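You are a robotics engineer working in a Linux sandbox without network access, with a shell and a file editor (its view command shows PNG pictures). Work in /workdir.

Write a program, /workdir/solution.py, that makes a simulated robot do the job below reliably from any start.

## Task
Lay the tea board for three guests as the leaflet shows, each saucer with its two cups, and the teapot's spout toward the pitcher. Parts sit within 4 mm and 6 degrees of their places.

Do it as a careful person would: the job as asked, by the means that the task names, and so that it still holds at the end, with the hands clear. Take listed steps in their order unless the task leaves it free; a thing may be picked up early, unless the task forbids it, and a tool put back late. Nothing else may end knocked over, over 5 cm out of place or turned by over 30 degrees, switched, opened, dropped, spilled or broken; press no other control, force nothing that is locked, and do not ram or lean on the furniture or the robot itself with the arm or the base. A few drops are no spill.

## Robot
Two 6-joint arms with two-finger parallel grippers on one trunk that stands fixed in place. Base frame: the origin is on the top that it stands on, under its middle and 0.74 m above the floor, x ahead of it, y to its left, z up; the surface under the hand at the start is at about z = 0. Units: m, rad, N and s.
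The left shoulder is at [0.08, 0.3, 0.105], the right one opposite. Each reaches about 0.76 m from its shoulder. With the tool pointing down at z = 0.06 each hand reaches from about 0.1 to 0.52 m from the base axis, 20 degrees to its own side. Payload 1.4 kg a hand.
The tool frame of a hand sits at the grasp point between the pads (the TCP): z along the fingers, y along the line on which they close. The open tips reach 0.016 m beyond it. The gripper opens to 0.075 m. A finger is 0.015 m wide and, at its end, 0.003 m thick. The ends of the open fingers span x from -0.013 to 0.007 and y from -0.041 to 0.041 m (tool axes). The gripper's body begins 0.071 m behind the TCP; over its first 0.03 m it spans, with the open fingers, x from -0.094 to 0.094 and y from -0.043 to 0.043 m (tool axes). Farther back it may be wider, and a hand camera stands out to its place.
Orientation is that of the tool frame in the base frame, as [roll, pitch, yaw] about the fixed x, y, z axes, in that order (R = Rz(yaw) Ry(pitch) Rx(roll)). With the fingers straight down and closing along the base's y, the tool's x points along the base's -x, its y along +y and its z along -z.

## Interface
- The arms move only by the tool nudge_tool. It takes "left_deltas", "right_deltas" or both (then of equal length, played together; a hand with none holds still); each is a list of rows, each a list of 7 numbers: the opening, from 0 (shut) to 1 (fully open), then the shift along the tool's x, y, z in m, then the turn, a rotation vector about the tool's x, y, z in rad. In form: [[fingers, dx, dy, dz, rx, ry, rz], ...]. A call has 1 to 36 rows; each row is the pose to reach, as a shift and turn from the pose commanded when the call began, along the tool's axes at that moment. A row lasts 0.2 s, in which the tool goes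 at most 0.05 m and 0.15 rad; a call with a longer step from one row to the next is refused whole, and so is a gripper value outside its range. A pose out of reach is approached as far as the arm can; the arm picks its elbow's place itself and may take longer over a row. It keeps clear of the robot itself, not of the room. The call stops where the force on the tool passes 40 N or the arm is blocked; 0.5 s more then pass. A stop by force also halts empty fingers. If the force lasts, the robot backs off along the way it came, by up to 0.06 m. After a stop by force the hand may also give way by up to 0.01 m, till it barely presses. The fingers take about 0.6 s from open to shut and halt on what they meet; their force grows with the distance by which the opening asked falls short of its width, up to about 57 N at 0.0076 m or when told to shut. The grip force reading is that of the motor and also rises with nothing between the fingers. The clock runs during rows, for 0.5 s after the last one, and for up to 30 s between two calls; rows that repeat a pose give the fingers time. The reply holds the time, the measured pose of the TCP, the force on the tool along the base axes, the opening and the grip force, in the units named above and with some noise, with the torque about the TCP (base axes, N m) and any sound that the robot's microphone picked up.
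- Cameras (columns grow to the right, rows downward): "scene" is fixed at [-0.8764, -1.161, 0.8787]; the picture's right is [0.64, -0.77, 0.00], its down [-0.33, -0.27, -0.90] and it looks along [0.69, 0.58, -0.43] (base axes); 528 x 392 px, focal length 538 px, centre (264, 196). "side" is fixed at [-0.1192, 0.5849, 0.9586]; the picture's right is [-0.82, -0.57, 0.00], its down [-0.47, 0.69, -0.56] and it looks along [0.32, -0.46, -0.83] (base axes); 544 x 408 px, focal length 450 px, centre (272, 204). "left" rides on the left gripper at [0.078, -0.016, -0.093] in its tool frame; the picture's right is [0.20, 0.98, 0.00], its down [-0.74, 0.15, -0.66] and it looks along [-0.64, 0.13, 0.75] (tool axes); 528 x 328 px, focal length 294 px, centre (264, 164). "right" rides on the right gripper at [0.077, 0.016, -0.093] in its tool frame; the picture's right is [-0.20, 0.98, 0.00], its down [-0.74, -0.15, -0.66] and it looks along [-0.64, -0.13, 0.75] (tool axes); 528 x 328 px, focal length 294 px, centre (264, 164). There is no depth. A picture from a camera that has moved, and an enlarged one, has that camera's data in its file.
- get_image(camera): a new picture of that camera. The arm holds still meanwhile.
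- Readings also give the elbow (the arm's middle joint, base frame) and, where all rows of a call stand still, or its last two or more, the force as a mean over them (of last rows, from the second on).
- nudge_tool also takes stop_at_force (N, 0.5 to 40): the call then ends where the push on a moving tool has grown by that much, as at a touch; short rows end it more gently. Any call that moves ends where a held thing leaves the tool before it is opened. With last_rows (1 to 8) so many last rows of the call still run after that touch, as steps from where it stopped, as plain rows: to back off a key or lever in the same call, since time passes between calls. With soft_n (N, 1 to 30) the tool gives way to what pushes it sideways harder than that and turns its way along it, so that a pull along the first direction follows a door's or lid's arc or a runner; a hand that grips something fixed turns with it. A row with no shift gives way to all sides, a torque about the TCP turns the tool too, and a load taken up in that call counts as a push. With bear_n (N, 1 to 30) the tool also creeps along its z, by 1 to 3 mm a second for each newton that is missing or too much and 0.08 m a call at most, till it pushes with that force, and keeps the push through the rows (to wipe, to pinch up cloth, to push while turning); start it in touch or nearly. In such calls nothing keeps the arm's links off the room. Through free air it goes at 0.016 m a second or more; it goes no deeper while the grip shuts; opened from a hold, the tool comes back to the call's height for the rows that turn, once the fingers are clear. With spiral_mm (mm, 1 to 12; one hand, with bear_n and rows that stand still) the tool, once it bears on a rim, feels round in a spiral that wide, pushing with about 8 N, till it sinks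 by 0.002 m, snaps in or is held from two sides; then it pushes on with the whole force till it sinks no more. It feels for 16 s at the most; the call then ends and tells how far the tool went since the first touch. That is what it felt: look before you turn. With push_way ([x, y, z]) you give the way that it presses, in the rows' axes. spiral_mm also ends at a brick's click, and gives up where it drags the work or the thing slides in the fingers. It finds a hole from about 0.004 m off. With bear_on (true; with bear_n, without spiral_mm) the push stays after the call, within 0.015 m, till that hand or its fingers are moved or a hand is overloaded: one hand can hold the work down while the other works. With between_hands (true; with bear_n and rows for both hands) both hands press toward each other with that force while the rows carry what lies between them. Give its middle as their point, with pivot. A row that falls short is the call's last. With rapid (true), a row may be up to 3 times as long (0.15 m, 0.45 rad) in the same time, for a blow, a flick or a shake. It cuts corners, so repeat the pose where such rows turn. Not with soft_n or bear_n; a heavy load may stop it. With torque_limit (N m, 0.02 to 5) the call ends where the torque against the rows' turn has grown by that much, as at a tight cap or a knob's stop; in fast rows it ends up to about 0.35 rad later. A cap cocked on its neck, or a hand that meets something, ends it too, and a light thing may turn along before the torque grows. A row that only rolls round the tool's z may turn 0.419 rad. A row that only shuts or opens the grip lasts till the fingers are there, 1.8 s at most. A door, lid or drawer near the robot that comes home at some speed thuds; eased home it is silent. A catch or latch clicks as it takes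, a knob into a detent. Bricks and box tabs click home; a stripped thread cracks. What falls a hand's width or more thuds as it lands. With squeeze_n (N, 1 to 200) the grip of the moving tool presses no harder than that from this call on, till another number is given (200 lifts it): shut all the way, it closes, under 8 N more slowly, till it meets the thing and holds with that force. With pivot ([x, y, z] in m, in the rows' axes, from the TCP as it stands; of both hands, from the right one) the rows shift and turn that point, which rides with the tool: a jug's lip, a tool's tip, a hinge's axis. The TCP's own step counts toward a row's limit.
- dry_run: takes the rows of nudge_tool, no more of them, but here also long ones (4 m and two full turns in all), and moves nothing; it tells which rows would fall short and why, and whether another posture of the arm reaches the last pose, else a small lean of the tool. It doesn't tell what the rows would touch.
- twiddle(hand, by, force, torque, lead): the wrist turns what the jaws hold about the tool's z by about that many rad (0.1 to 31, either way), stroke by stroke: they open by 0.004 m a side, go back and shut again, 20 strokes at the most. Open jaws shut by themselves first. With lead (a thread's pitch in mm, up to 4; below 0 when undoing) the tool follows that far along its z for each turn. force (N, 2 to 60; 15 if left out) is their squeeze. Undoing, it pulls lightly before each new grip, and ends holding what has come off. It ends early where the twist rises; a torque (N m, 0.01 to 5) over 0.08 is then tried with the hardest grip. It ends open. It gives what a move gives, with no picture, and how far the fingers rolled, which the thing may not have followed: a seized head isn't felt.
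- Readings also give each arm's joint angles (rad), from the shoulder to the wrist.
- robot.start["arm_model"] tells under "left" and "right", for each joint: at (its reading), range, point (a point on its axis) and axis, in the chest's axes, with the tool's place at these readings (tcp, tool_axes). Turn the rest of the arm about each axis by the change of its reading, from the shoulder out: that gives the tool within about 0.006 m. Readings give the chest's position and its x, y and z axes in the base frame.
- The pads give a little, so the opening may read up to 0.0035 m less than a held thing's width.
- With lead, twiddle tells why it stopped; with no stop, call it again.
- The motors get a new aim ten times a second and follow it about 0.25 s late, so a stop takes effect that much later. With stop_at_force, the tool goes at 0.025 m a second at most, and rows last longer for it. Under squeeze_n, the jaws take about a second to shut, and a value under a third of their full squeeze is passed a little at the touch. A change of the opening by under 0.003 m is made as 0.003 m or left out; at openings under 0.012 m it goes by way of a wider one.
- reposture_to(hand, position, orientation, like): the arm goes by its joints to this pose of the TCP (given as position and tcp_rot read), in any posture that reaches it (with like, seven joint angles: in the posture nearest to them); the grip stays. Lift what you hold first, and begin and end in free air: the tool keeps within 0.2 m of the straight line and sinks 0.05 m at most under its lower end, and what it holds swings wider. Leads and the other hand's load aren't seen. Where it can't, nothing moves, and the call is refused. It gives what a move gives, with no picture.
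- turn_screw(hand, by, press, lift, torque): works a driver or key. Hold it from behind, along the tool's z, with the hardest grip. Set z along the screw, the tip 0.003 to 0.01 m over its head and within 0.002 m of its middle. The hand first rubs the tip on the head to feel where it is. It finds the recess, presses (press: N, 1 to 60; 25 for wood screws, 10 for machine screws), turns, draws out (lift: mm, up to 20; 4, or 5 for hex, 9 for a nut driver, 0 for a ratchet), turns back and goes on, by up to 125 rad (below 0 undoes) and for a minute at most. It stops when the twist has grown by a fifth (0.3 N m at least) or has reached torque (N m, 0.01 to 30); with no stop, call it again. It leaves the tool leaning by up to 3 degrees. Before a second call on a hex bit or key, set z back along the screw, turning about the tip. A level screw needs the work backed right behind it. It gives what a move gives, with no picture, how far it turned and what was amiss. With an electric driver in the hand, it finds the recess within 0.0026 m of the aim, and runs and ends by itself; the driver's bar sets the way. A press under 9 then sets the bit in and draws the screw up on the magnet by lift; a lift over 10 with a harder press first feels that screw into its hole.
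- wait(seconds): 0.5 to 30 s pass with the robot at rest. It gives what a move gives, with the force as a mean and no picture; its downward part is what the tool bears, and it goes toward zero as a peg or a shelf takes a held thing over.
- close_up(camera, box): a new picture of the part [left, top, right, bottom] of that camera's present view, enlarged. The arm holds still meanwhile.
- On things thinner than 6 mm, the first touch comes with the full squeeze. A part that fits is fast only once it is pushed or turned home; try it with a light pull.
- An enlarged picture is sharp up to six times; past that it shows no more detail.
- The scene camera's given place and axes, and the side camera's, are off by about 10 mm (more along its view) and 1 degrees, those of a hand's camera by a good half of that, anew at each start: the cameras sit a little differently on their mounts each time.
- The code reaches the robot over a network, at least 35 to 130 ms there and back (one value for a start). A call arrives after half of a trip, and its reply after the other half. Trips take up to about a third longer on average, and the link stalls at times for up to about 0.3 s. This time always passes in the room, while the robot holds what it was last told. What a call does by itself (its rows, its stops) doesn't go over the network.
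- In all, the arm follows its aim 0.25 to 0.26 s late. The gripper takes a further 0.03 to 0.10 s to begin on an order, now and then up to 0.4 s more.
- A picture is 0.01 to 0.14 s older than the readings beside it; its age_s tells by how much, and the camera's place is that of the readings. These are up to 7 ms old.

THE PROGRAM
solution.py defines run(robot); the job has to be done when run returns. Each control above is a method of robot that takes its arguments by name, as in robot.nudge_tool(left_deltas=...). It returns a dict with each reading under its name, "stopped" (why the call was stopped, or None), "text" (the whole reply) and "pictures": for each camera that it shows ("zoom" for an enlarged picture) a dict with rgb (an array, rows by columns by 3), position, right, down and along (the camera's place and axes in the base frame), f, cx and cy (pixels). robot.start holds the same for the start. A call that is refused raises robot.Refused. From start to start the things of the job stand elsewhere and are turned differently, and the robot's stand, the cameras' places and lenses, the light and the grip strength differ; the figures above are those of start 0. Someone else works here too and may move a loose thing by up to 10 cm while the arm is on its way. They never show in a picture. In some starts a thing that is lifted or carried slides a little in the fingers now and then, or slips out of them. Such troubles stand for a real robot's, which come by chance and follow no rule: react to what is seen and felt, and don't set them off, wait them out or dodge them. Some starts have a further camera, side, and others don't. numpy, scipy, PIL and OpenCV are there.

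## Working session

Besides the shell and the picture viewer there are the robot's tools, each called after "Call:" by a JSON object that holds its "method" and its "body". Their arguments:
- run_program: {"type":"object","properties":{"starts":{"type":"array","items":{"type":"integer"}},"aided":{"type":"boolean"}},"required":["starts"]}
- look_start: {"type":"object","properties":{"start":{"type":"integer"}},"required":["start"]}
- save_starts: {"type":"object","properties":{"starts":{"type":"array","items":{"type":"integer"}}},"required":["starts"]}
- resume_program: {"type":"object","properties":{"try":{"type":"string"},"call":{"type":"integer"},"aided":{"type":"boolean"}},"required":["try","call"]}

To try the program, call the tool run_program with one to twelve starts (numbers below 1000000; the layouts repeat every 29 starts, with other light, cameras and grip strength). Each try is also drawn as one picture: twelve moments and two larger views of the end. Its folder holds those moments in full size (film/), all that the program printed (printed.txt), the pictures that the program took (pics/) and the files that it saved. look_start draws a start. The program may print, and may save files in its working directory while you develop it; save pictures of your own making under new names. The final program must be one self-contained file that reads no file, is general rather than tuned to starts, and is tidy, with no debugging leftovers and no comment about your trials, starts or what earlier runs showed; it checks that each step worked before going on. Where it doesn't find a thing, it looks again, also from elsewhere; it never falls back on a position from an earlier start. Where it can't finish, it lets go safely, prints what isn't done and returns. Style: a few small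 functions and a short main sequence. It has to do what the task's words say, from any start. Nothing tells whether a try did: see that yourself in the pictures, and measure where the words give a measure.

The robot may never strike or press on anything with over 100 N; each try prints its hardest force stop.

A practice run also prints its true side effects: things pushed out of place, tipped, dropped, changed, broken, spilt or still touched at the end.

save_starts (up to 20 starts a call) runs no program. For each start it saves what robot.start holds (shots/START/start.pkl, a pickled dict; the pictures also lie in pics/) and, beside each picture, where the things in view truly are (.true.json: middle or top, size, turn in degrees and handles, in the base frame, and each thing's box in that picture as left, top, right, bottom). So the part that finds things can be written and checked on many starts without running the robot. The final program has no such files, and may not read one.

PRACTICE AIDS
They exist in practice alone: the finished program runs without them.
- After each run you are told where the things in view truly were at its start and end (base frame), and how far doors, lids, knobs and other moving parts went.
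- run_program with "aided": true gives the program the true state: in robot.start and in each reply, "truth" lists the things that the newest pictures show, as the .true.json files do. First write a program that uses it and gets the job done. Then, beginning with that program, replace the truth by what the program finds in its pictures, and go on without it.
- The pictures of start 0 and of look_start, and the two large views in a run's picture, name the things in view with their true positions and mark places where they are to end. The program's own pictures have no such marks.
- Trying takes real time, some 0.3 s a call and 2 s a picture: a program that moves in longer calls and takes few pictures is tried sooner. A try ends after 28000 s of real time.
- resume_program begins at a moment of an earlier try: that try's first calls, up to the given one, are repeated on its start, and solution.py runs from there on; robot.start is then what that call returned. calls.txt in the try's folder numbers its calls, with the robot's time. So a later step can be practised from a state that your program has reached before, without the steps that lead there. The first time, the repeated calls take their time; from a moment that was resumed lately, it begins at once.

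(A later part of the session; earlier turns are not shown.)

```bash
cd /workdir/dev; cat src/p6*
```

```text
# ---------------------------------------------------------------- the things

@dataclass
class Kind:
    """How a part is held and seated (mm), and what looks alike in it."""
    width: float = 0      # between the fingers
    depth: float = 0      # how far it sinks into its seat
    holds: tuple = ()     # where the fingertips take it as it rests, best first: (along its length, height)
    lean: float = 0       # by how many degrees the fingers may be out of level as they take it
    sides: int = 24       # from how many sides it can be taken
    ways: int = 1         # in how many turns it looks and fits alike; 0 for any
    faces: int = 1        # how many turns can be mistaken for one another
    drop: float = 0       # how far above its seat it is let go
    stick: float = 0      # for what rests lying: how far its middle is from its foot
    hollows: tuple = ()   # where fingertips can drag it: (along its length, height)

    @cached_property
    def rest(self):
        """Its pose when it rests on the table at the origin."""
        return shift(z=6 * MM) @ spin(Y_AXIS, -np.pi / 2) @ shift(z=-self.stick * MM) if self.stick else np.eye(4)

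    @cached_property
    def turns(self):
        """The turns that can be mistaken for one another, along its own axes."""
        return inv(self.rest) @ spin(Z_AXIS, np.linspace(0, 2 * np.pi, self.faces, endpoint=False)) @ self.rest

    @property
    def open_gap(self):
        return min((self.width + (11 if self.stick else 16)) * MM, FULL_GAP)

    @property
    def free_gap(self):
        return min((self.width + (24 if self.stick else 14)) * MM, FULL_GAP)

    def grips(self, leans=(0,)):
        """The hand's poses on it and their drawbacks. Those in one column hold it alike."""
        tilt, turn = np.arange(-45, 71, 5) * DEG, np.linspace(0, 2 * np.pi, self.sides, endpoint=False)[:, None]
        slide, tips = np.transpose(self.holds)[..., None, None] * MM
        lean = np.reshape(leans, (-1, 1, 1, 1, 1)) * self.lean * DEG
        height = np.maximum(tips, 1.8 * MM + (self.open_gap / 2 + 3 * MM) * np.abs(np.sin(lean)))
        height = height + 5 * MM * np.cos(tilt) + 6 * MM * np.abs(np.sin(tilt))
        grips = flat(slide, 0, height, turn) @ spin(X_AXIS, lean) @ spin(Y_AXIS, np.pi - tilt) @ inv(PINCH)
        alike = spin(Z_AXIS, np.linspace(0, 2 * np.pi, self.ways or 1, endpoint=False)[:, None, None, None])
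        grips = alike @ inv(self.rest) @ grips
        drawback = 10 * np.abs(slide - slide[0]) + 0.6 * (tips > tips[0]) + 4 * np.abs(lean)
        rows = len(leans) * (self.ways or self.sides)
        return grips.reshape(rows, -1, 4, 4), np.broadcast_to(drawback, grips.shape[:-2]).reshape(rows, -1)

    def presses(self):
        """The poses of a shut hand whose tips are just over the floor of a hollow."""
        turn, lean, tilt = np.mgrid[0:360:15, -30:31:15, -30:61:10].reshape(3, -1, 1) * DEG
        x, floor = np.reshape(self.hollows, (-1, 2)).T * MM
        height = floor + 1 * MM + 5.5 * MM * np.abs(np.sin(tilt)) + 2.6 * MM * np.abs(np.sin(lean))
        presses = flat(x, 0, height, turn) @ spin(X_AXIS, lean) @ spin(Y_AXIS, np.pi - tilt) @ inv(TIP)
        return (inv(self.rest) @ presses).reshape(-1, 4, 4)


FULL_GAP = 0.075
PINCH, TIP = shift(z=9 * MM), shift(0.6 * MM, 0, 13.9 * MM)
KINDS = {
    "board": Kind(faces=2),
    "pan": Kind(58, 17, ((0, 19.5), (25, 19.5)), lean=6, sides=2, ways=2, hollows=((0, 3.4),)),
    "grate": Kind(58, 6, ((0, 7.5), (25, 7.5)), lean=5, sides=2, ways=2, hollows=((0, 13),)),
    "teapot": Kind(52, 4.5, ((0, 51.5), (0, 55)), faces=6),
    "infuser": Kind(52, 38, ((0, 39.5), (0, 42)), ways=0),
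    "lid": Kind(14, 7, ((0, 20), (0, 24)), ways=0),
    "pitcher": Kind(57, 5, ((0, 52), (0, 59)), faces=10),
    "strainer": Kind(58, 7, ((0, 9), (0, 13)), ways=0, hollows=((0, 3.3),)),
    "block": Kind(30, 11, ((0, 35), (16, 35), (0, 43)), lean=14, sides=2, ways=2),
    "scoop": Kind(12, 40, ((24, 0), (7, 0)), lean=16, sides=2, faces=2, drop=22, stick=69, hollows=((0, 12),)),
    "brush": Kind(12, 40, ((3, 0), (-14, 0)), lean=16, sides=2, ways=4, faces=2, drop=22, stick=48, hollows=((0, 12),)),
    "saucer": Kind(50, 4.5, ((0, 6.5), (-22, 6.5), (22, 6.5)), lean=5, sides=2, faces=2,
                   hollows=((22, 9.2), (-27, 9.2))),
    "aroma cup": Kind(31, 5, ((0, 37), (0, 44)), lean=10, ways=0),
    "tasting cup": Kind(46, 5, ((0, 20), (0, 24)), ways=0, hollows=((0, 7),)),
}
IN_FINGERS = np.array([1.2 * MM, 0.5 * MM, 1.2 * MM, 1.2 * DEG, 2.5 * DEG, 1.2 * DEG])
ON_TABLE = np.array([1.2 * MM, 1.2 * MM, 0, 0, 0, 2.5 * DEG])
ON_SEAT = spread(1 * MM, 1.2 * DEG)
BEDDED = np.array([1 * MM, 1 * MM, 0.3 * MM, 0.4 * DEG, 0.4 * DEG, np.inf])


class Thing(Frame):
    """A part with its pose, and the seat on another part where it belongs."""

    def __init__(self, filter, name, colour, support=None, seat=None):
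        super().__init__(filter, np.eye(4), np.zeros(6))
        self.name, self.colour, self.support, self.seat = name, colour, support, seat
        model = next(key for key in SHAPES if name.endswith(key))
        self.shape, self.tinted, self.kind = SHAPES[model], TINTED.get(model, SHAPES[model]), KINDS[model]
        self.known, self.placed, self.held, self.seen_at = False, False, False, None

    @property
    def target(self):
        return self.support.pose @ self.seat

    @property
    def middle(self):
        return moved(self.pose, self.shape.middle[None])[0]

    @property
    def way_up(self):
        """How far it has to rise to be clear of what it stands on or in."""
        return 0.015 + (self.parent is not None) * self.kind.depth * MM

    def is_seated(self, allowance=1.0):
        miss = np.abs(step_of(inv(self.target) @ self.pose))
        lifted = miss[2] + miss[3:5] @ self.shape.foot[::-1]
        errors = np.hypot(*miss[:2]), lifted, np.hypot(*miss[3:5]), miss[5] * (self.kind.ways > 0)
        return self.known and self.parent is self.support and (errors < allowance * spread(2.8 * MM, 3.5 * DEG)[1:5]).all()

    def play(self):
        """The covariance of a small chance shift, as far as what bears it lets it go."""
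        if self.held:
            return about(inv(self.local) @ PINCH, IN_FINGERS)
        if self.parent:
            return about(np.eye(4), ON_SEAT)
        return about(inv(self.kind.rest), ON_TABLE * np.r_[[1] * 5, self.kind.ways > 0])

    def turn(self, turn):
        """Takes it to be turned another way."""
        self.local = self.local @ turn
        self.filter.replace(self.span, adjoint(inv(turn)) @ np.eye(len(self.filter.cov))[self.span])

    def hold(self, hand, level, grip):
        """Fixes it to a hand that has taken it near the grip `level`, which is like `grip`, and has squared it."""
        miss = step_of(inv(self.pose @ level @ PINCH) @ hand.pose @ PINCH) * [1, 0, 1, 0, 1, 0]
        self.parent, self.local = hand, PINCH @ inv(grip @ PINCH @ pose_of(miss))
        self.held, self.placed = True, False
        self.filter.reset(self.span, self.play())

    def release(self, support):
        """Leaves it on its support, or else on the table."""
        self.rehang(support)
        self.held = False
        if support:
            self.local = self.local @ shift(z=-self.kind.drop * MM)
            self.loosen(self.play() * (4 if self.kind.drop else 1))
        else:
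            self.rest_at(self.pose, ON_TABLE)

    def rest_at(self, pose, sigma):
        """Takes it to rest on the table, near a pose."""
        spot = pose @ inv(self.kind.rest)
        self.parent, self.local = None, flat(*spot[:2, 3], 0, heading(spot)) @ self.kind.rest
        sigma = sigma * np.r_[[1] * 5, self.kind.ways > 0] + spread(0.2 * MM, 0.002)
        self.filter.reset(self.span, about(inv(self.kind.rest), sigma))

    def bed(self):
        """Takes in that it lies on its seat."""
        self.placed, info = True, np.diag(BEDDED ** -2)
        miss = step_of(inv(self.local) @ self.seat @ spin(Z_AXIS, heading(inv(self.seat) @ self.local)))
        self.filter.update(np.eye(len(self.filter.cov))[self.span], info, info @ miss)

    def lose(self):
        self.rehang(None)
        self.seen_at, self.known, self.placed, self.held = self.pose, False, False, False


def table_setting(filter):
    """The board and its parts, in the leaflet's order."""
    things = {"board": Thing(filter, "board", RED)}

    def add(name, colour, support, x=0.0, y=0.0, z=0.0, yaw=0.0):
        things[name] = Thing(filter, name, colour, things[support], flat(x * MM, y * MM, z * MM, yaw * DEG))

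    add("pan", GREY, "board", 42, 25, 8, -90)
    add("grate", YELLOW, "pan", z=23.7)
    add("teapot", RED, "grate", z=13)
    add("infuser", GREY, "teapot", z=22.8)
    add("lid", RED, "infuser", z=41)
    add("pitcher", YELLOW, "board", 42, -118, 20, 90)
    add("strainer", RED, "pitcher", z=58.8)
    add("block", RED, "board", 42, 140, 14)
    add("scoop", YELLOW, "block", 18, z=10, yaw=180)
    add("brush", YELLOW, "block", -18, z=10)
    guests = (("green", GREEN, 113), ("white", GREY, 0), ("blue", BLUE, -113))
    for guest, colour, y in guests:
        add(f"{guest} saucer", colour, "board", -60, y, 20.5, -90)
    for cup, x in (("aroma cup", -27), ("tasting cup", 22)):
        for guest, colour, _ in guests:
            add(f"{guest} {cup}", colour, f"{guest} saucer", x, z=9.2)
    return things


# ---------------------------------------------------------------- seeing

CELL = 5 * MM
GROUND = np.mgrid[-0.2:0.9:CELL, -1:1:CELL, 0:1].T[0]
ANYWHERE = np.array([0.1, 0.1, 0, 0, 0, 1.0])
GUESSED = np.array([7 * MM, 7 * MM, 0, 0, 0, 0.2])
ASTRAY = np.diag(spread(2.5 * MM, 0.5 * DEG) ** 2)


def footprint(shape, pose, cell, size):
    """The shape from above, in a square picture centred on the origin."""
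    mask = np.zeros((size, size), np.uint8)
    for lump in shape.lumps:
        corners = np.round((moved(pose, lump)[:, :2] / cell + size // 2) * 16).astype(np.int32)
        cv2.fillConvexPoly(mask, cv2.convexHull(corners), 1, shift=4)
    return mask


def from_above(view, image, level, beyond):
    """A picture of the view's size, laid onto the ground's grid at a height."""
    points = moved(inv(view.arm.camera.pose), GROUND + [0, 0, level])
    at = np.where(view.contains(points)[..., None], view.pixels(points), -9).astype(np.float32)
    return cv2.remap(image.astype(np.float32), at, None, cv2.INTER_LINEAR, borderValue=beyond)


class World:
    """What is known of the things, and how pictures add to it."""

    def __init__(self):
        self.filter = Filter()
        self.things = table_setting(self.filter)
        self.fixtures = [(FOOT, shift(0.06, y)) for y in (-0.3, 0.3)] + [(POLE, np.eye(4))]

    def known(self, but=None):
        return [thing for thing in self.things.values() if thing.known and thing is not but]

    def solids(self, but=None):
        return self.fixtures + [(thing.shape, thing.pose) for thing in self.known(but)]

    def near(self, point, also):
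        """The things worth a look from a point, the largest first."""
        ranges = {thing: np.linalg.norm(thing.middle - point) - thing.shape.radius for thing in self.known()}
        near = [thing for thing in sorted(ranges, key=ranges.get)[:7] if ranges[thing] < 0.2]
        return sorted((thing for thing in ranges if thing in near or thing in also), key=lambda t: -t.shape.radius)

    def top_of(self, thing):
        """The thing itself if nothing stands on it, else what has to come off first."""
        return next((self.top_of(other) for other in self.known() if other.parent is thing), thing)

    def screens(self, view, thing):
        """Whatever else may hide the thing, in the camera's frame."""
        back, hand = inv(view.arm.camera.pose), inv(view.arm.camera.local)
        others = [(shape, back @ pose) for shape, pose in self.solids(but=thing)]
        others = [(s, T) for s, T in others if view.contains(moved(T, s.skin)).any()]
        fingers = [(shape, hand @ shift(y=side * view.gap / 2)) for side, shape in FINGER_SCREENS.items()]
        return others + fingers + [(PALM, hand)]

    def expected(self, view, thing):
        """The thing's pose in the camera's frame, and that pose's covariance."""
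        view.arm.assume(view.q)
        rows = thing.motion_from(view.arm.camera)
        pose = inv(view.arm.camera.pose) @ thing.pose
        return pose, rows @ self.filter.cov @ rows.T + fit_doubt(view, thing.shape, pose)

    def accept(self, view, frame, shape, fit):
        """Corrects all estimates by a fit that began at the frame's expected pose."""
        camera = view.arm.camera
        soften = np.linalg.inv(np.eye(6) + fit.info @ fit_doubt(view, shape, inv(camera.pose) @ frame.pose))
        self.filter.update(frame.motion_from(camera), soften @ fit.info, soften @ fit.pull)

    def colour_match(self, view, thing, pose, screens):
        """How much of the thing's outline at pose has its colour, and how much of that patch spills over."""
        depth = np.linalg.norm(moved(pose, thing.shape.middle[None]))
        nearer = [(s, T) for s, T in screens if np.linalg.norm(moved(T, s.middle[None])) + s.radius / 2 < depth
                  or s is PALM or s in FINGER_SCREENS.values()]
        outline, own = view.silhouette([(thing.tinted, pose)]), view.colours == thing.colour
        inside = outline & ~view.silhouette(nearer)
        blobs = cv2.connectedComponents((own & (inside | ~view.silhouette(screens))).astype(np.uint8))[1]
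        spill = np.sum(np.isin(blobs, blobs[inside & own]) & ~outline)
        return np.sum(inside & own) / (inside.sum() + 1), spill / (inside.sum() + spill + 1)

    def measure(self, view, thing):
        """Fits the thing's edges near where it is expected; None if the view shows too little of it."""
        pose, prior = self.expected(view, thing)
        if not view.contains(moved(pose, thing.shape.skin)).any():
            return None
        screens = self.screens(view, thing)
        fit = fit_edges(view, thing.shape, pose, 2 * prior, screens)
        if fit:
            fit.fill, fit.spill = self.colour_match(view, thing, pose @ pose_of(fit.step), screens)
            fit.surprise = fit.step @ np.linalg.solve(prior, fit.step)
        return fit

    def suppose(self, view, thing, turn, shifts):
        """Allows that the thing is turned another way, or that it and the hand are off by some chance shifts."""
        thing.turn(turn)
        thing.loosen(thing.play() * shifts ** 2)
        view.arm.hand.loosen(ASTRAY * (shifts > 0 and not thing.held))

    def track(self, view, thing, anew=False):
        """Refines the thing's pose; anew, also which way it faces. True if it is seen, False if it is missed."""
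        first = self.measure(view, thing)
        if first is None:
            return None
        same, *others = thing.kind.turns
        trials = [(turn, 5) for turn in others if anew]
        if first.count > 60 and (anew or first.hits < 0.8 or first.surprise > 15):
            trials += [(same, 2.5), (same, 6)]
        best = first.hits - first.surprise / 300, first, same, 0
        for trial in trials:
            cov, local = self.filter.cov.copy(), thing.local
            self.suppose(view, thing, *trial)
            fit = self.measure(view, thing)
            self.filter.cov, thing.local = cov, local
            if fit and fit.hits > 0.6:
                merit = fit.hits * min(1, 1.3 * fit.count / first.count) - fit.surprise / 300 - 0.01 - 0.007 * trial[1]
                best = max(best, (merit, fit, *trial), key=lambda option: option[0])
        _, fit, *trial = best
        note("track", view, thing, fit, first, trial)
        if fit.hits < 0.5 or fit.surprise > 40:
            return False if first.count > 60 else None
        self.suppose(view, thing, *trial)
        self.accept(view, thing, thing.shape, fit)
        return True

    def guesses(self, view, thing):
        """Spots where a patch of the thing's colour and outline lies on bare table: (score, pose in the room)."""
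        view.arm.assume(view.q)
        own, bare = view.colours == thing.colour, view.colours == TABLE
        evidence = np.dstack([1.0 * own - bare, 2.0 * bare - 1])
        evidence[view.silhouette(self.screens(view, thing))] = 0, 0.6
        level = moved(thing.kind.rest, thing.shape.skin)[:, 2].max() * 0.6
        ground = from_above(view, evidence, level, (0, 0.3))
        _, blobs, sizes, _ = cv2.connectedComponentsWithStats((ground[..., 0] > 0).astype(np.uint8))
        too_long = np.hypot(*sizes.T[2:4]) * CELL > 2.6 * thing.shape.radius + 0.06
        ground[too_long[blobs] & (blobs > 0), 0] = 0
        left, top, width, height = cv2.boundingRect((ground[..., 0] > 0.9).astype(np.uint8))
        if not width:
            return []
        size = int(thing.shape.radius / CELL) + 5
        box = np.s_[max(top - size, 0):top + height + size, max(left - size, 0):left + width + size]
        yaws, scores = np.arange(0, np.pi, np.pi / 16) if thing.kind.ways else [0.0], []
        for yaw in yaws:
            inside = footprint(thing.tinted, spin(Z_AXIS, yaw) @ thing.kind.rest, CELL, 2 * size + 1)
            ring = cv2.dilate(inside, np.ones((7, 7))) - cv2.dilate(inside, np.ones((3, 3)))
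            fill, clear = (cv2.filter2D(ground[box][..., k], -1, mask / mask.sum(), borderType=cv2.BORDER_CONSTANT)
                           for k, mask in enumerate((inside, ring)))
            scores.append((fill > 0.1) * (fill + clear))
        best, turn = np.max(scores, 0), np.argmax(scores, 0)
        peaks = (best > 0.7) & (best == cv2.dilate(best, np.ones((size, size))))
        return [(best[i, j], flat(*GROUND[box][i, j], yaws[turn[i, j]]) @ thing.kind.rest) for i, j in np.argwhere(peaks)]

    def try_pose(self, view, thing, pose):
        """Fits the thing afresh near a pose, in each turn that looks like it: (merit, pose in the room)."""
        best = (0.0, pose)
        for turn in thing.kind.turns:
            thing.rest_at(pose @ turn, GUESSED)
            seen, prior = self.expected(view, thing)
            fit = fit_edges(view, thing.shape, seen, prior, self.screens(view, thing))
            if fit:
                seen = seen @ pose_of(fit.step)
                shown = fit.count / (len(view.edges(thing.shape, seen, [])[0]) + 1)
                shown *= view.contains(moved(seen, thing.shape.skin)).mean()
                merit = fit.hits * min(1, 0.6 + 0.5 * shown)
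                best = max(best, (merit, thing.local @ pose_of(fit.step)), key=lambda pair: pair[0])
        return best

    def candidates(self, thing, views):
        """The likeliest places of the thing: (merit, thing, view, pose in that camera's frame)."""
        guesses = []
        for _, pose, view in sorted(((*g, v) for v in views for g in self.guesses(v, thing)), key=lambda g: -g[0]):
            if len(guesses) < 6 and sum(np.linalg.norm((pose - other)[:3, 3]) < 0.04 for other, _ in guesses) < 2:
                guesses.append((pose, view))
        for pose, view in guesses:
            merit, pose = self.try_pose(view, thing, pose)
            if merit > 0.45:
                thing.rest_at(pose, GUESSED / 3)
                fits = [fit for fit in (self.measure(other, thing) for other in views) if fit]
                merits = [fit.hits - 0.5 * (1 - fit.fill) - 1.3 * fit.spill for fit in fits]
                merit = np.average([0, *merits], weights=[10] + [fit.count for fit in fits])
                note("try", view, thing, merit, fits, thing.local)
                yield merit, thing, view, self.expected(view, thing)[0]

    def find(self, things, views, least=0.25):
        """Looks for the things anywhere in the views; a spot goes to the one that fits it best."""
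        found = [candidate for thing in things for candidate in self.candidates(thing, views)]
        for merit, thing, view, seen in sorted(found, key=lambda candidate: -candidate[0]):
            view.arm.assume(view.q)
            pose = view.arm.camera.pose @ seen
            middle = moved(pose, thing.shape.middle[None])
            taken = any(np.linalg.norm(middle - other.middle) < 0.03 for other in self.known())
            note("find", view, thing, merit, thing.known, taken, pose)
            if merit > least and not thing.known and not taken:
                self.settle(view, thing, pose)
                for other in views:
                    if other is not view:
                        self.track(other, thing)

    def find_on_seat(self, view, thing):
        """Looks whether a lost thing is on its seat or near it."""
        thing.parent, thing.local = thing.support, thing.seat
        self.filter.reset(thing.span, thing.play() * 9)
        fit = self.measure(view, thing)
        thing.known = bool(fit and fit.hits > 0.7 and fit.fill > 0.3 and self.track(view, thing, anew=True))

    def settle(self, view, thing, pose):
        """Takes a pose that was fitted in the view as that of a thing at rest on the table."""
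        thing.rest_at(pose, ANYWHERE)
        thing.known = True
        seen = inv(view.arm.camera.pose) @ pose
        fit = fit_edges(view, thing.shape, seen, np.diag(spread(0.3 * MM, 0.005) ** 2), self.screens(view, thing))
        if fit:
            fit.pull += fit.info @ step_of(inv(thing.local) @ pose)
            self.accept(view, thing, thing.shape, fit)

    def find_leaflet(self, views):
        """Adds the leaflet as an obstacle, by the line behind the board where its white foot meets the table."""
        white = 0
        for view in views:
            view.arm.assume(view.q)
            paper = 1.0 * np.isin(view.colours, (GREY, BLUE)) - (view.colours == TABLE)
            white += from_above(view, paper * ~view.silhouette(self.screens(view, None)), 0, 0)
        board = self.things["board"].pose
        x, y, _ = np.moveaxis(moved(inv(board), GROUND), -1, 0)
        behind = (np.abs(x - 0.25) < 0.15) & (np.abs(y) < 0.2)
        yaws, scores = heading(board) + np.arange(-12, 13) * DEG, []
        for yaw in yaws:
            x, y, _ = np.moveaxis(moved(spin(Z_AXIS, -yaw), np.mgrid[-50:51, -50:51, 0:1].T[0] * CELL), -1, 0)
            line = (np.abs(x) < 0.012) * (np.abs(y) < 0.24) * np.where((x > 0) & (np.abs(y) < 0.21), 1.0, -1.0)
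            scores.append(cv2.filter2D(np.clip(white, -1, 1), -1, line) * behind)
        turn, i, j = np.unravel_index(np.argmax(scores), np.shape(scores))
        note("leaflet", np.max(scores))
        self.fixtures.append((LEAFLET, flat(*GROUND[i, j], yaws[turn])))

    def check_fingers(self, view):
        """Locates the camera on its hand by the fingers that it sees."""
        view.arm.assume(view.q)
        for side, finger in view.arm.fingers.items():
            finger.local = shift(y=side * view.gap / 2)
            finger.doubt_anew()
            pose, rows = inv(view.arm.camera.local) @ finger.local, finger.motion_from(view.arm.camera)
            prior = rows @ self.filter.cov @ rows.T + fit_doubt(view, FINGERS[side], pose)
            fit = fit_edges(view, FINGERS[side], pose, prior, [(PALM, inv(view.arm.camera.local))])
            note("finger", view, side, fit)
            if fit and fit.hits > 0.5:
                self.accept(view, finger, FINGERS[side], fit)


def fit_doubt(view, shape, pose):
    """The covariance that is left in a perfect fit, by flaws of the model and of the picture."""
    sight = shape.middle - inv(pose)[:3, 3]
    distance = np.linalg.norm(sight)
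    blur = 0.15 * MM + 0.25 * distance / view.focal
    cov = np.diag(spread(blur, 1.5 * blur / shape.radius) ** 2)
    cov[:3, :3] += np.outer(sight, sight) * (blur / shape.radius) ** 2
    centre = adjoint(shift(*shape.middle))
    return centre @ cov @ centre.T
```

```bash
cd /workdir/dev; cat src/p7*
```

```text
# ---------------------------------------------------------------- the arms

ROW = np.array([0.04, 0.13])
SQUEEZE = 20


def length(step):
    """A step's length in rows at full speed."""
    return np.max(np.linalg.norm(step.reshape(2, 3), axis=1) / ROW)


def standoff(hand, share=1.0):
    """Where the open hand waits and looks before it comes to a pose, and where it goes from there."""
    return shift(z=0.02 * share) @ hand @ shift(0.015 * share, 0, -0.04 * share)


def eased(rows):
    """The shares of a way that is gone in about so many rows, with half steps at both ends."""
    count = int(np.ceil(rows))
    return np.r_[(np.arange(count) + 0.5) / count, 1] if rows > 0.15 else np.ones(1)


class Arm:
    """One arm: what is known of its errors, and how it moves."""

    def __init__(self, robot, filter, side):
        self.robot, self.side, self.sign = robot, side, 1 if side == "left" else -1
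        self.base = shift(0.06, 0.3 * self.sign)
        self.foot = Frame(filter, self.base, spread(7 * MM, 0.5 * DEG))
        self.chain = Chain(filter, self.foot)
        self.hand = Frame(filter, np.eye(4), spread(0.5 * MM, 0.15 * DEG), self.chain)
        self.read(robot.start)
        picture = robot.start["pictures"][side]
        axes = Rotation.from_matrix(np.transpose([picture["right"], picture["down"], picture["along"]]))
        mount = inv(self.reading) @ frame(picture["position"], axes.as_matrix())
        self.camera = Frame(filter, mount, spread(4 * MM, 0.5 * DEG), self.hand)
        self.fingers = {side: Frame(filter, np.eye(4), spread(0.3 * MM, 0.003), self.hand) for side in FINGERS}
        self.opening, self.load, self.table_hue = 0.0, None, None

    def read(self, reply):
        axes = Rotation.from_euler("xyz", reply[self.side + "_tcp_rot"]).as_matrix()
        self.reading = frame(reply[self.side + "_position"], axes)
        self.q = inverse(inv(self.base) @ self.reading)
        self.gap = reply[self.side + "_finger_gap"]
        self.assume(self.q)

    def assume(self, q):
        """Moves the model to a posture. The hand's unexplained error fades with the distance."""
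        if q is not self.chain.q:
            keep, hand = 0.9 * np.exp(-np.linalg.norm(q - self.chain.q) / 0.6), self.hand
            hand.filter.replace(hand.span, keep * np.eye(len(hand.filter.cov))[hand.span])
            hand.filter.cov[hand.span, hand.span] += (1 - keep ** 2) * np.diag(hand.sigma ** 2)
            hand.local = pose_of(keep * step_of(hand.local))
            self.chain.set(q)

    @property
    def pose(self):
        self.assume(self.q)
        return self.hand.pose

    def joints(self, hands):
        """The readings at which the hand truly has these poses."""
        q = inverse(inv(self.foot.pose) @ hands @ inv(self.hand.local))
        return q - self.chain.slack(q - self.chain.slack(q))

    def links(self, q):
        """Where the links and the hand truly are at these readings."""
        return self.foot.pose @ forward(q + self.chain.slack(q))

    def body(self, gap):
        """Points all over the hand, in its frame."""
        fingers = [cloud + [0, side * gap / 2, 0] for side, cloud in FINGER_BODIES.items()]
        return np.vstack([*fingers, HAND_BODY, moved(self.camera.local, CAMERA_BODY)])

    def cloud(self, q, body):
        """Points all over the forearm and the hand's body in the room, at these readings."""
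        links = self.links(q)
        return np.concatenate([moved(links[..., 2, :, :], FOREARM_BODY), moved(links[..., 6, :, :], body)], -2)

    def look(self):
        return View(self, self.robot.get_image(camera=self.side)["pictures"][self.side])

    def play(self, steps, **options):
        """Plays steps from where the hand is."""
        lead = np.linspace(0, steps[0], int(length(steps[0])) + 2)[1:-1]
        rows = [[self.opening, *step] for step in (*lead, *steps)]
        try:
            reply = self.robot.nudge_tool(**{self.side + "_deltas": rows}, **options)
        except self.robot.Refused as refusal:
            raise Failed(f"a move was refused: {refusal}")
        self.read(reply)
        note("play", self, steps, options, reply)
        if self.load and (self.gap < (self.load.kind.width - 8) * MM or "left the tool" in str(reply["stopped"])):
            self.load.lose()
            self.load = None
            raise Failed("it slipped out of the fingers")
        return reply["stopped"]

    def follow(self, *postures):
        """Goes from posture to posture by the joints."""
        poses = []
        for start, end in zip((self.q, *postures), postures):
            way = self.base @ forward(np.linspace(start, end, 400))[:, 6]
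            rows = np.cumsum([length(step_of(step)) for step in inv(way[:-1]) @ way[1:]])
            poses += list(way[1:][np.searchsorted(rows, rows[-1] * eased(rows[-1]))])
        for k in range(0, len(poses), 30):
            if self.play([step_of(inv(self.reading) @ pose) for pose in poses[k:k + 30]]):
                raise Failed("the arm was stopped on its way")

    def glide(self, hand, pace=0.5, **options):
        """Goes straight to a pose. True if nothing stopped it."""
        step = step_of(inv(self.pose) @ hand)
        return not self.play(eased(length(step) / pace)[:, None] * step, **options)

    def miss(self, hand, point):
        """How far a point of the hand is from where a pose would have it, along the room's axes."""
        back = shift(*-(hand @ point)[:3, 3])
        return step_of(back @ self.pose @ inv(back @ hand))

    def creep(self, hand, point, tolerances, tries):
        """Corrects the pose until a point of the hand is where it should be."""
        for _ in range(tries):
            if np.linalg.norm(self.miss(hand, point) / tolerances) > 1:
                self.glide(hand)

    def lower(self, hand, point):
        """Goes down to a pose and a little beyond. Returns how far above it a point of the hand has stopped."""
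        self.glide(shift(z=-1.5 * MM) @ hand, 0.2)
        miss = self.miss(hand, point)
        if miss[2] > 1.5 * MM and np.hypot(*miss[:2]) < 3 * MM:
            self.glide(shift(z=-3 * MM) @ self.pose)
        return self.miss(hand, point)[2]

    def withdraw(self):
        self.glide(standoff(self.pose))

    def grip(self, gap):
        self.opening = min(gap / FULL_GAP, 1.0)
        self.play(np.zeros((2, 6)), squeeze_n=SQUEEZE)
```

```bash
cd /workdir/dev; cat src/p8*
```

```text
# ---------------------------------------------------------------- planning

SCAN = ([[(turn + 22) * DEG, 0, 0, 1.4, -0.7, -1.57] for turn in (85, 46, 7, -32, -70)]
        + [[(turn - 22) * DEG, 0, 0, 1.4, 0.7, 1.57] for turn in (-45, -9, 27, 63, 99)])
PARK = SCAN[-1]


class Relief:
    """The obstacles' heights over the table, widened by each of several margins."""
    CELL, CORNER, SIZE = 2.5 * MM, np.array([-0.4, -1.1]), np.array([560, 880])
    MARGINS = np.array([1, 2, 3, 4, 6, 8])

    def __init__(self, solids):
        layers = []
        for cloud in (moved(pose, cloud) for shape, pose in solids for cloud in shape.clouds):
            cells = np.round((cloud[:, :2] - self.CORNER) / self.CELL * 16).astype(np.int32)
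            levels = np.linspace(cloud[:, 2].min(), cloud[:, 2].max(), int(np.ptp(cloud[:, 2]) / (3 * MM)) + 2)
            layers += [(top, cv2.convexHull(cells[cloud[:, 2] >= level])) for level, top in zip(levels, levels[1:])]
        self.heights = np.zeros(self.SIZE[::-1], np.float32)
        for top, outline in sorted(layers, key=lambda layer: layer[0]):
            cv2.fillConvexPoly(self.heights, outline, top, shift=4)
        discs = (np.hypot(*np.mgrid[-r:r + 1, -r:r + 1]) <= r + 0.3 for r in self.MARGINS)
        self.widened = np.dstack([cv2.dilate(self.heights, disc.astype(np.uint8)) for disc in discs])

    def cells(self, points):
        cells = np.clip(((points[..., :2] - self.CORNER) / self.CELL + 0.5).astype(int), 0, self.SIZE - 1)
        return cells[..., 1], cells[..., 0]

    def room(self, clouds, below, arm=None):
        """How far each cloud of points is to the side of whatever comes within `below` of its height."""
        clear = (clouds[..., 2:] - below > self.widened[self.cells(clouds)]).all(-2)
        if arm:
            parked = shift(0.06, -0.3 * arm.sign) @ spin(Z_AXIS, -arm.sign * PARK[0])
            clear &= PARKED_ARM.distance(moved(inv(parked), clouds[..., ::7, :])).min(-1)[..., None] > self.MARGINS * self.CELL
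        return (clear * self.MARGINS).max(-1) * self.CELL


def ways_out(arm, posture):
    """Postures above a posture, and above and nearer to the arm's foot."""
    hand = arm.links(posture)[6]
    inward = arm.base[:2, 3] - hand[:2, 3]
    inward -= unit(inward) * min(np.linalg.norm(inward), 0.3)
    up = np.maximum(np.arange(0.1, 0.33, 0.04) - hand[2, 3], 0.02)
    hands = [shift(*share * inward, up) @ hand for share in (0, 0.25, 1)] + [standoff(hand)[None]]
    folded = [[posture[0], -0.2, -0.2, 1.4, 0, posture[5]]]
    return np.clip(np.vstack([arm.joints(np.vstack(hands)), folded]), LIMITS[0] + 0.03, LIMITS[1] - 0.03)


def plan_route(world, arm, goal):
    """Postures that lead the arm and its load over everything to the goal posture."""
    relief, body = Relief(world.solids(but=arm.load)), arm.body(max(arm.gap, arm.opening * FULL_GAP))
    if arm.load:
        body = np.vstack([body, moved(arm.load.local, arm.load.shape.skin)])
    postures = np.vstack([arm.q, goal, ways_out(arm, arm.q), ways_out(arm, goal)])
    hands = arm.links(postures)[:, 6, :3, 3]
    lengths = 0.15 + np.abs(postures - postures[:, None]).max(-1) + 2 * np.linalg.norm(hands - hands[:, None], axis=-1)

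    @cache
    def is_clear(i, j, margin):
        """Whether a leg keeps a margin from everything, and stays high; less so near the route's ends."""
        q = np.linspace(postures[i], postures[j], int(np.abs(postures[i] - postures[j]).max() / 0.04) + 4)
        cloud, away = arm.cloud(q, body), arm.links(q)[:, 6, :3, 3] - hands[:2, None]
        margins = np.minimum(0.3 * np.linalg.norm(away, axis=-1).min(0), margin)
        floor = np.minimum(2 * np.linalg.norm(away[..., :2], axis=-1).min(0), 0.065 + margin) - 3 * MM
        roomy = relief.room(cloud, margins[:, None, None], arm) >= margins - 2 * MM
        return (roomy & (cloud[..., 2].min(1) > floor)).all()

    for margin in (0.02, 0.012, 0.006):
        open_legs = lengths.copy()
        while (onward := dijkstra(open_legs, indices=1, return_predecessors=True)[1])[0] >= 0:
            route = [0]
            while route[-1] != 1 and is_clear(*sorted((route[-1], onward[route[-1]])), margin):
                route.append(onward[route[-1]])
            i, j = route[-1], onward[route[-1]]
            if i == 1:
                note("route", arm, route, margin)
                return postures[route[1:]]
            open_legs[i, j] = open_legs[j, i] = np.inf
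    raise Failed("there is no clear way")


def lookouts(world, arms, point, distance=0.3):
    """Postures that have a point in the middle of a camera's picture, from different sides: (arm, posture)."""
    relief, options = Relief(world.solids()), []
    turns, tilts = np.arange(0, 360, 20)[:, None] * DEG, np.arange(-20, 51, 10) * DEG
    for arm in arms:
        aims = shift(*point) @ spin(Z_AXIS, turns) @ spin(Y_AXIS, np.pi - tilts)
        postures = arm.joints(aims @ shift(*-(arm.camera.local @ shift(z=distance))[:3, 3]))
        for i, j in np.argwhere(leeway(postures) > 0.05):
            if relief.room(arm.cloud(postures[i, j], arm.body(FULL_GAP)), 0.03, arm) > 0.019:
                options.append((tilts[j] + 0.02 / leeway(postures[i, j]), turns[i, 0], arm, postures[i, j]))
    chosen = []
    for _, turn, arm, posture in sorted(options, key=lambda option: option[0]):
        if all(np.cos(turn - other) < 0.7 for other, *_ in chosen):
            chosen.append((turn, arm, posture))
    return [option[1:] for option in chosen]


def effort(arm, hands, gap, lift, relief, most=2000, below=0.5 * MM):
    """How awkward each of the hand's poses is, with its ways in and out; infinite where it can't be had."""
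    ways = np.stack([hands, standoff(hands, 0.4), standoff(hands), shift(z=lift) @ hands]).reshape(4, -1, 4, 4)
    near = np.flatnonzero(leeway(arm.joints(ways[0])) > 0.005)
    postures = arm.joints(ways[:, near])
    slack = leeway(postures).min(0)
    tilt, across = np.arccos(-ways[0, near, 2, 2].clip(-1, 1)), np.maximum(-arm.sign * postures[0, :, 0] - 0.8, 0)
    strain = 0.02 / np.maximum(slack, 1e-9) + 0.4 * tilt ** 2 + across
    cost, body = np.full(ways.shape[1], np.inf), arm.body(gap)
    for k in np.argsort(strain)[:min(most, np.sum(slack > 0.005))]:
        room = relief.room(arm.cloud(postures[:3, k], body), below, arm).min()
        cost[near[k]] = strain[k] + 2.5 * MM / room if room else np.inf
    return cost.reshape(hands.shape[:-2])


@dataclass
class Move:
    """An arm takes a thing at `pick` and sets it down, held at `grip`, on its seat or else at `spot`."""
    cost: float
    arm: Arm
    pick: np.ndarray
    level: np.ndarray
    grip: np.ndarray
    spot: np.ndarray = None


def best_move(arm, picks, first, grips, last, spot=None):
    """The easiest move, from the efforts of the grips at both of its ends."""
    costs = first.min(0) + last.min(0)
    k = costs.argmin()
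    i, j = first[:, k].argmin(), last[:, k].argmin()
    return Move(costs[k], arm, picks[i, k], grips[i % len(grips), k], grips[j, k], spot)


def room_at(thing, poses, relief):
    """How far the thing would be from everything else at each of these poses."""
    return relief.room(moved(poses, thinned(thing.shape.skin, 12 * MM)) * [1, 1, 0], -0.1 * MM)


def free_spots(thing, relief):
    """Poses, in random order, in which the thing can be set down on bare table."""
    x, y, yaw = np.random.default_rng(0).uniform([0.12, -0.38, 0], [0.52, 0.38, 2 * np.pi], (3000, 3)).T
    spots = flat(x, y, 0, yaw) @ thing.kind.rest
    return spots[room_at(thing, spots, relief) > 0.014]


def nearest_spot(world, arm):
    """A spot on the table where an arm can easily set down what it holds."""
    thing, relief = arm.load, Relief(world.solids(but=arm.load))
    spots = free_spots(thing, relief)
    costs = effort(arm, spots @ inv(thing.local), thing.kind.free_gap, 0.02, relief, most=300)
    if not np.isfinite(costs).any():
        raise Failed(f"there is no room for the {thing.name}")
    return spots[np.argmin(costs + 2 * np.linalg.norm(spots[:, :3, 3] - thing.middle, axis=1))]


def plan_move(world, arms, thing, aside=False):
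    """The move that takes the thing to its seat or, failing that, to a spot from where one does."""
    kind, others = thing.kind, world.solids(but=thing)
    relief, around = Relief(others), Relief(others + [(thing.shape, thing.pose)])
    grips, _ = kind.grips()
    picks, drawbacks = kind.grips((0, -0.5, 0.5, -1, 1) if kind.lean else (0,))
    here = {arm: effort(arm, thing.pose @ picks, kind.open_gap, thing.way_up, around) + drawbacks for arm in arms}
    there = {arm: effort(arm, shift(z=kind.drop * MM) @ thing.target @ grips, kind.free_gap, 0.055, relief)
             for arm in arms}
    best = min((best_move(arm, picks, here[arm], grips, there[arm]) for arm in arms), key=lambda move: move.cost)
    best.cost = np.inf if aside else best.cost

    def leg(spot, ends):
        """The easiest move between a spot and the place where the grips have the efforts `ends`."""
        moves = []
        for arm in arms:
            some = np.argsort(ends[arm].min(0))[:min(12, np.isfinite(ends[arm].min(0)).sum())]
            costs = effort(arm, spot @ grips[:, some], kind.free_gap, 0.02, relief, most=6)
            if np.isfinite(costs).any():
                moves.append(best_move(arm, picks[:, some], ends[arm][:, some], grips[:, some], costs, spot))
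        return min(moves, key=lambda move: move.cost, default=None)

    least = sum(min(costs.min() for costs in ends.values()) for ends in (here, there)) + 1.6
    for spot in free_spots(thing, relief)[:400] if best.cost > least else []:
        second = leg(spot, there)
        first = second and second.cost + 1 < best.cost and leg(spot, here)
        if first and first.cost + second.cost + 0.6 < best.cost:
            best, first.cost = first, first.cost + second.cost + 0.6
        if best.cost < least + 0.3:
            break
    note("plan", thing, here, there, best)
    return best


def plan_drag(world, arms, thing):
    """How shut fingertips, pressed onto a thing, drag it to where it is easily taken: (arm, press, way)."""
    kind, relief = thing.kind, Relief(world.solids(but=thing))
    if not kind.hollows:
        raise Failed("no hand can take it to its place")
    presses, grips = kind.presses(), kind.grips()[0]
    presses = presses[thing.shape.distance(moved(presses, thinned(arms[0].body(0), 4 * MM))).min(-1) > 0]
    best, at_start = (np.inf,), {arm: effort(arm, thing.pose @ presses, 0, 0.02, relief) for arm in arms}
    for turn, far in product(np.arange(0, 360, 20) * DEG, (0.03, 0.06, 0.09)):
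        way = shift(*np.outer([np.cos(turn), np.sin(turn)], np.linspace(0, far, 5))) @ thing.pose
        room = room_at(thing, way, relief)
        if room.min() < min(room[0], 0.005) or room[-1] < 0.007 or way[-1, 0, 3] < 0.12:
            continue
        taking = min(effort(arm, way[-1] @ grips, kind.open_gap, 0.02, relief, most=60).min() for arm in arms)
        for arm in arms:
            some = np.argsort(at_start[arm])[:20]
            costs = np.max([at_start[arm][some], *effort(arm, way[[2, 4], None] @ presses[some], 0, 0.02, relief)], 0)
            option = costs.min() + taking + 3 * far, arm, presses[some[costs.argmin()]], way[-1] @ inv(way[0])
            best = min(best, option, key=lambda option: option[0])
    note("drag", thing, best)
    if best[0] == np.inf:
        raise Failed("no hand can take it or drag it")
    return best[1:]
```

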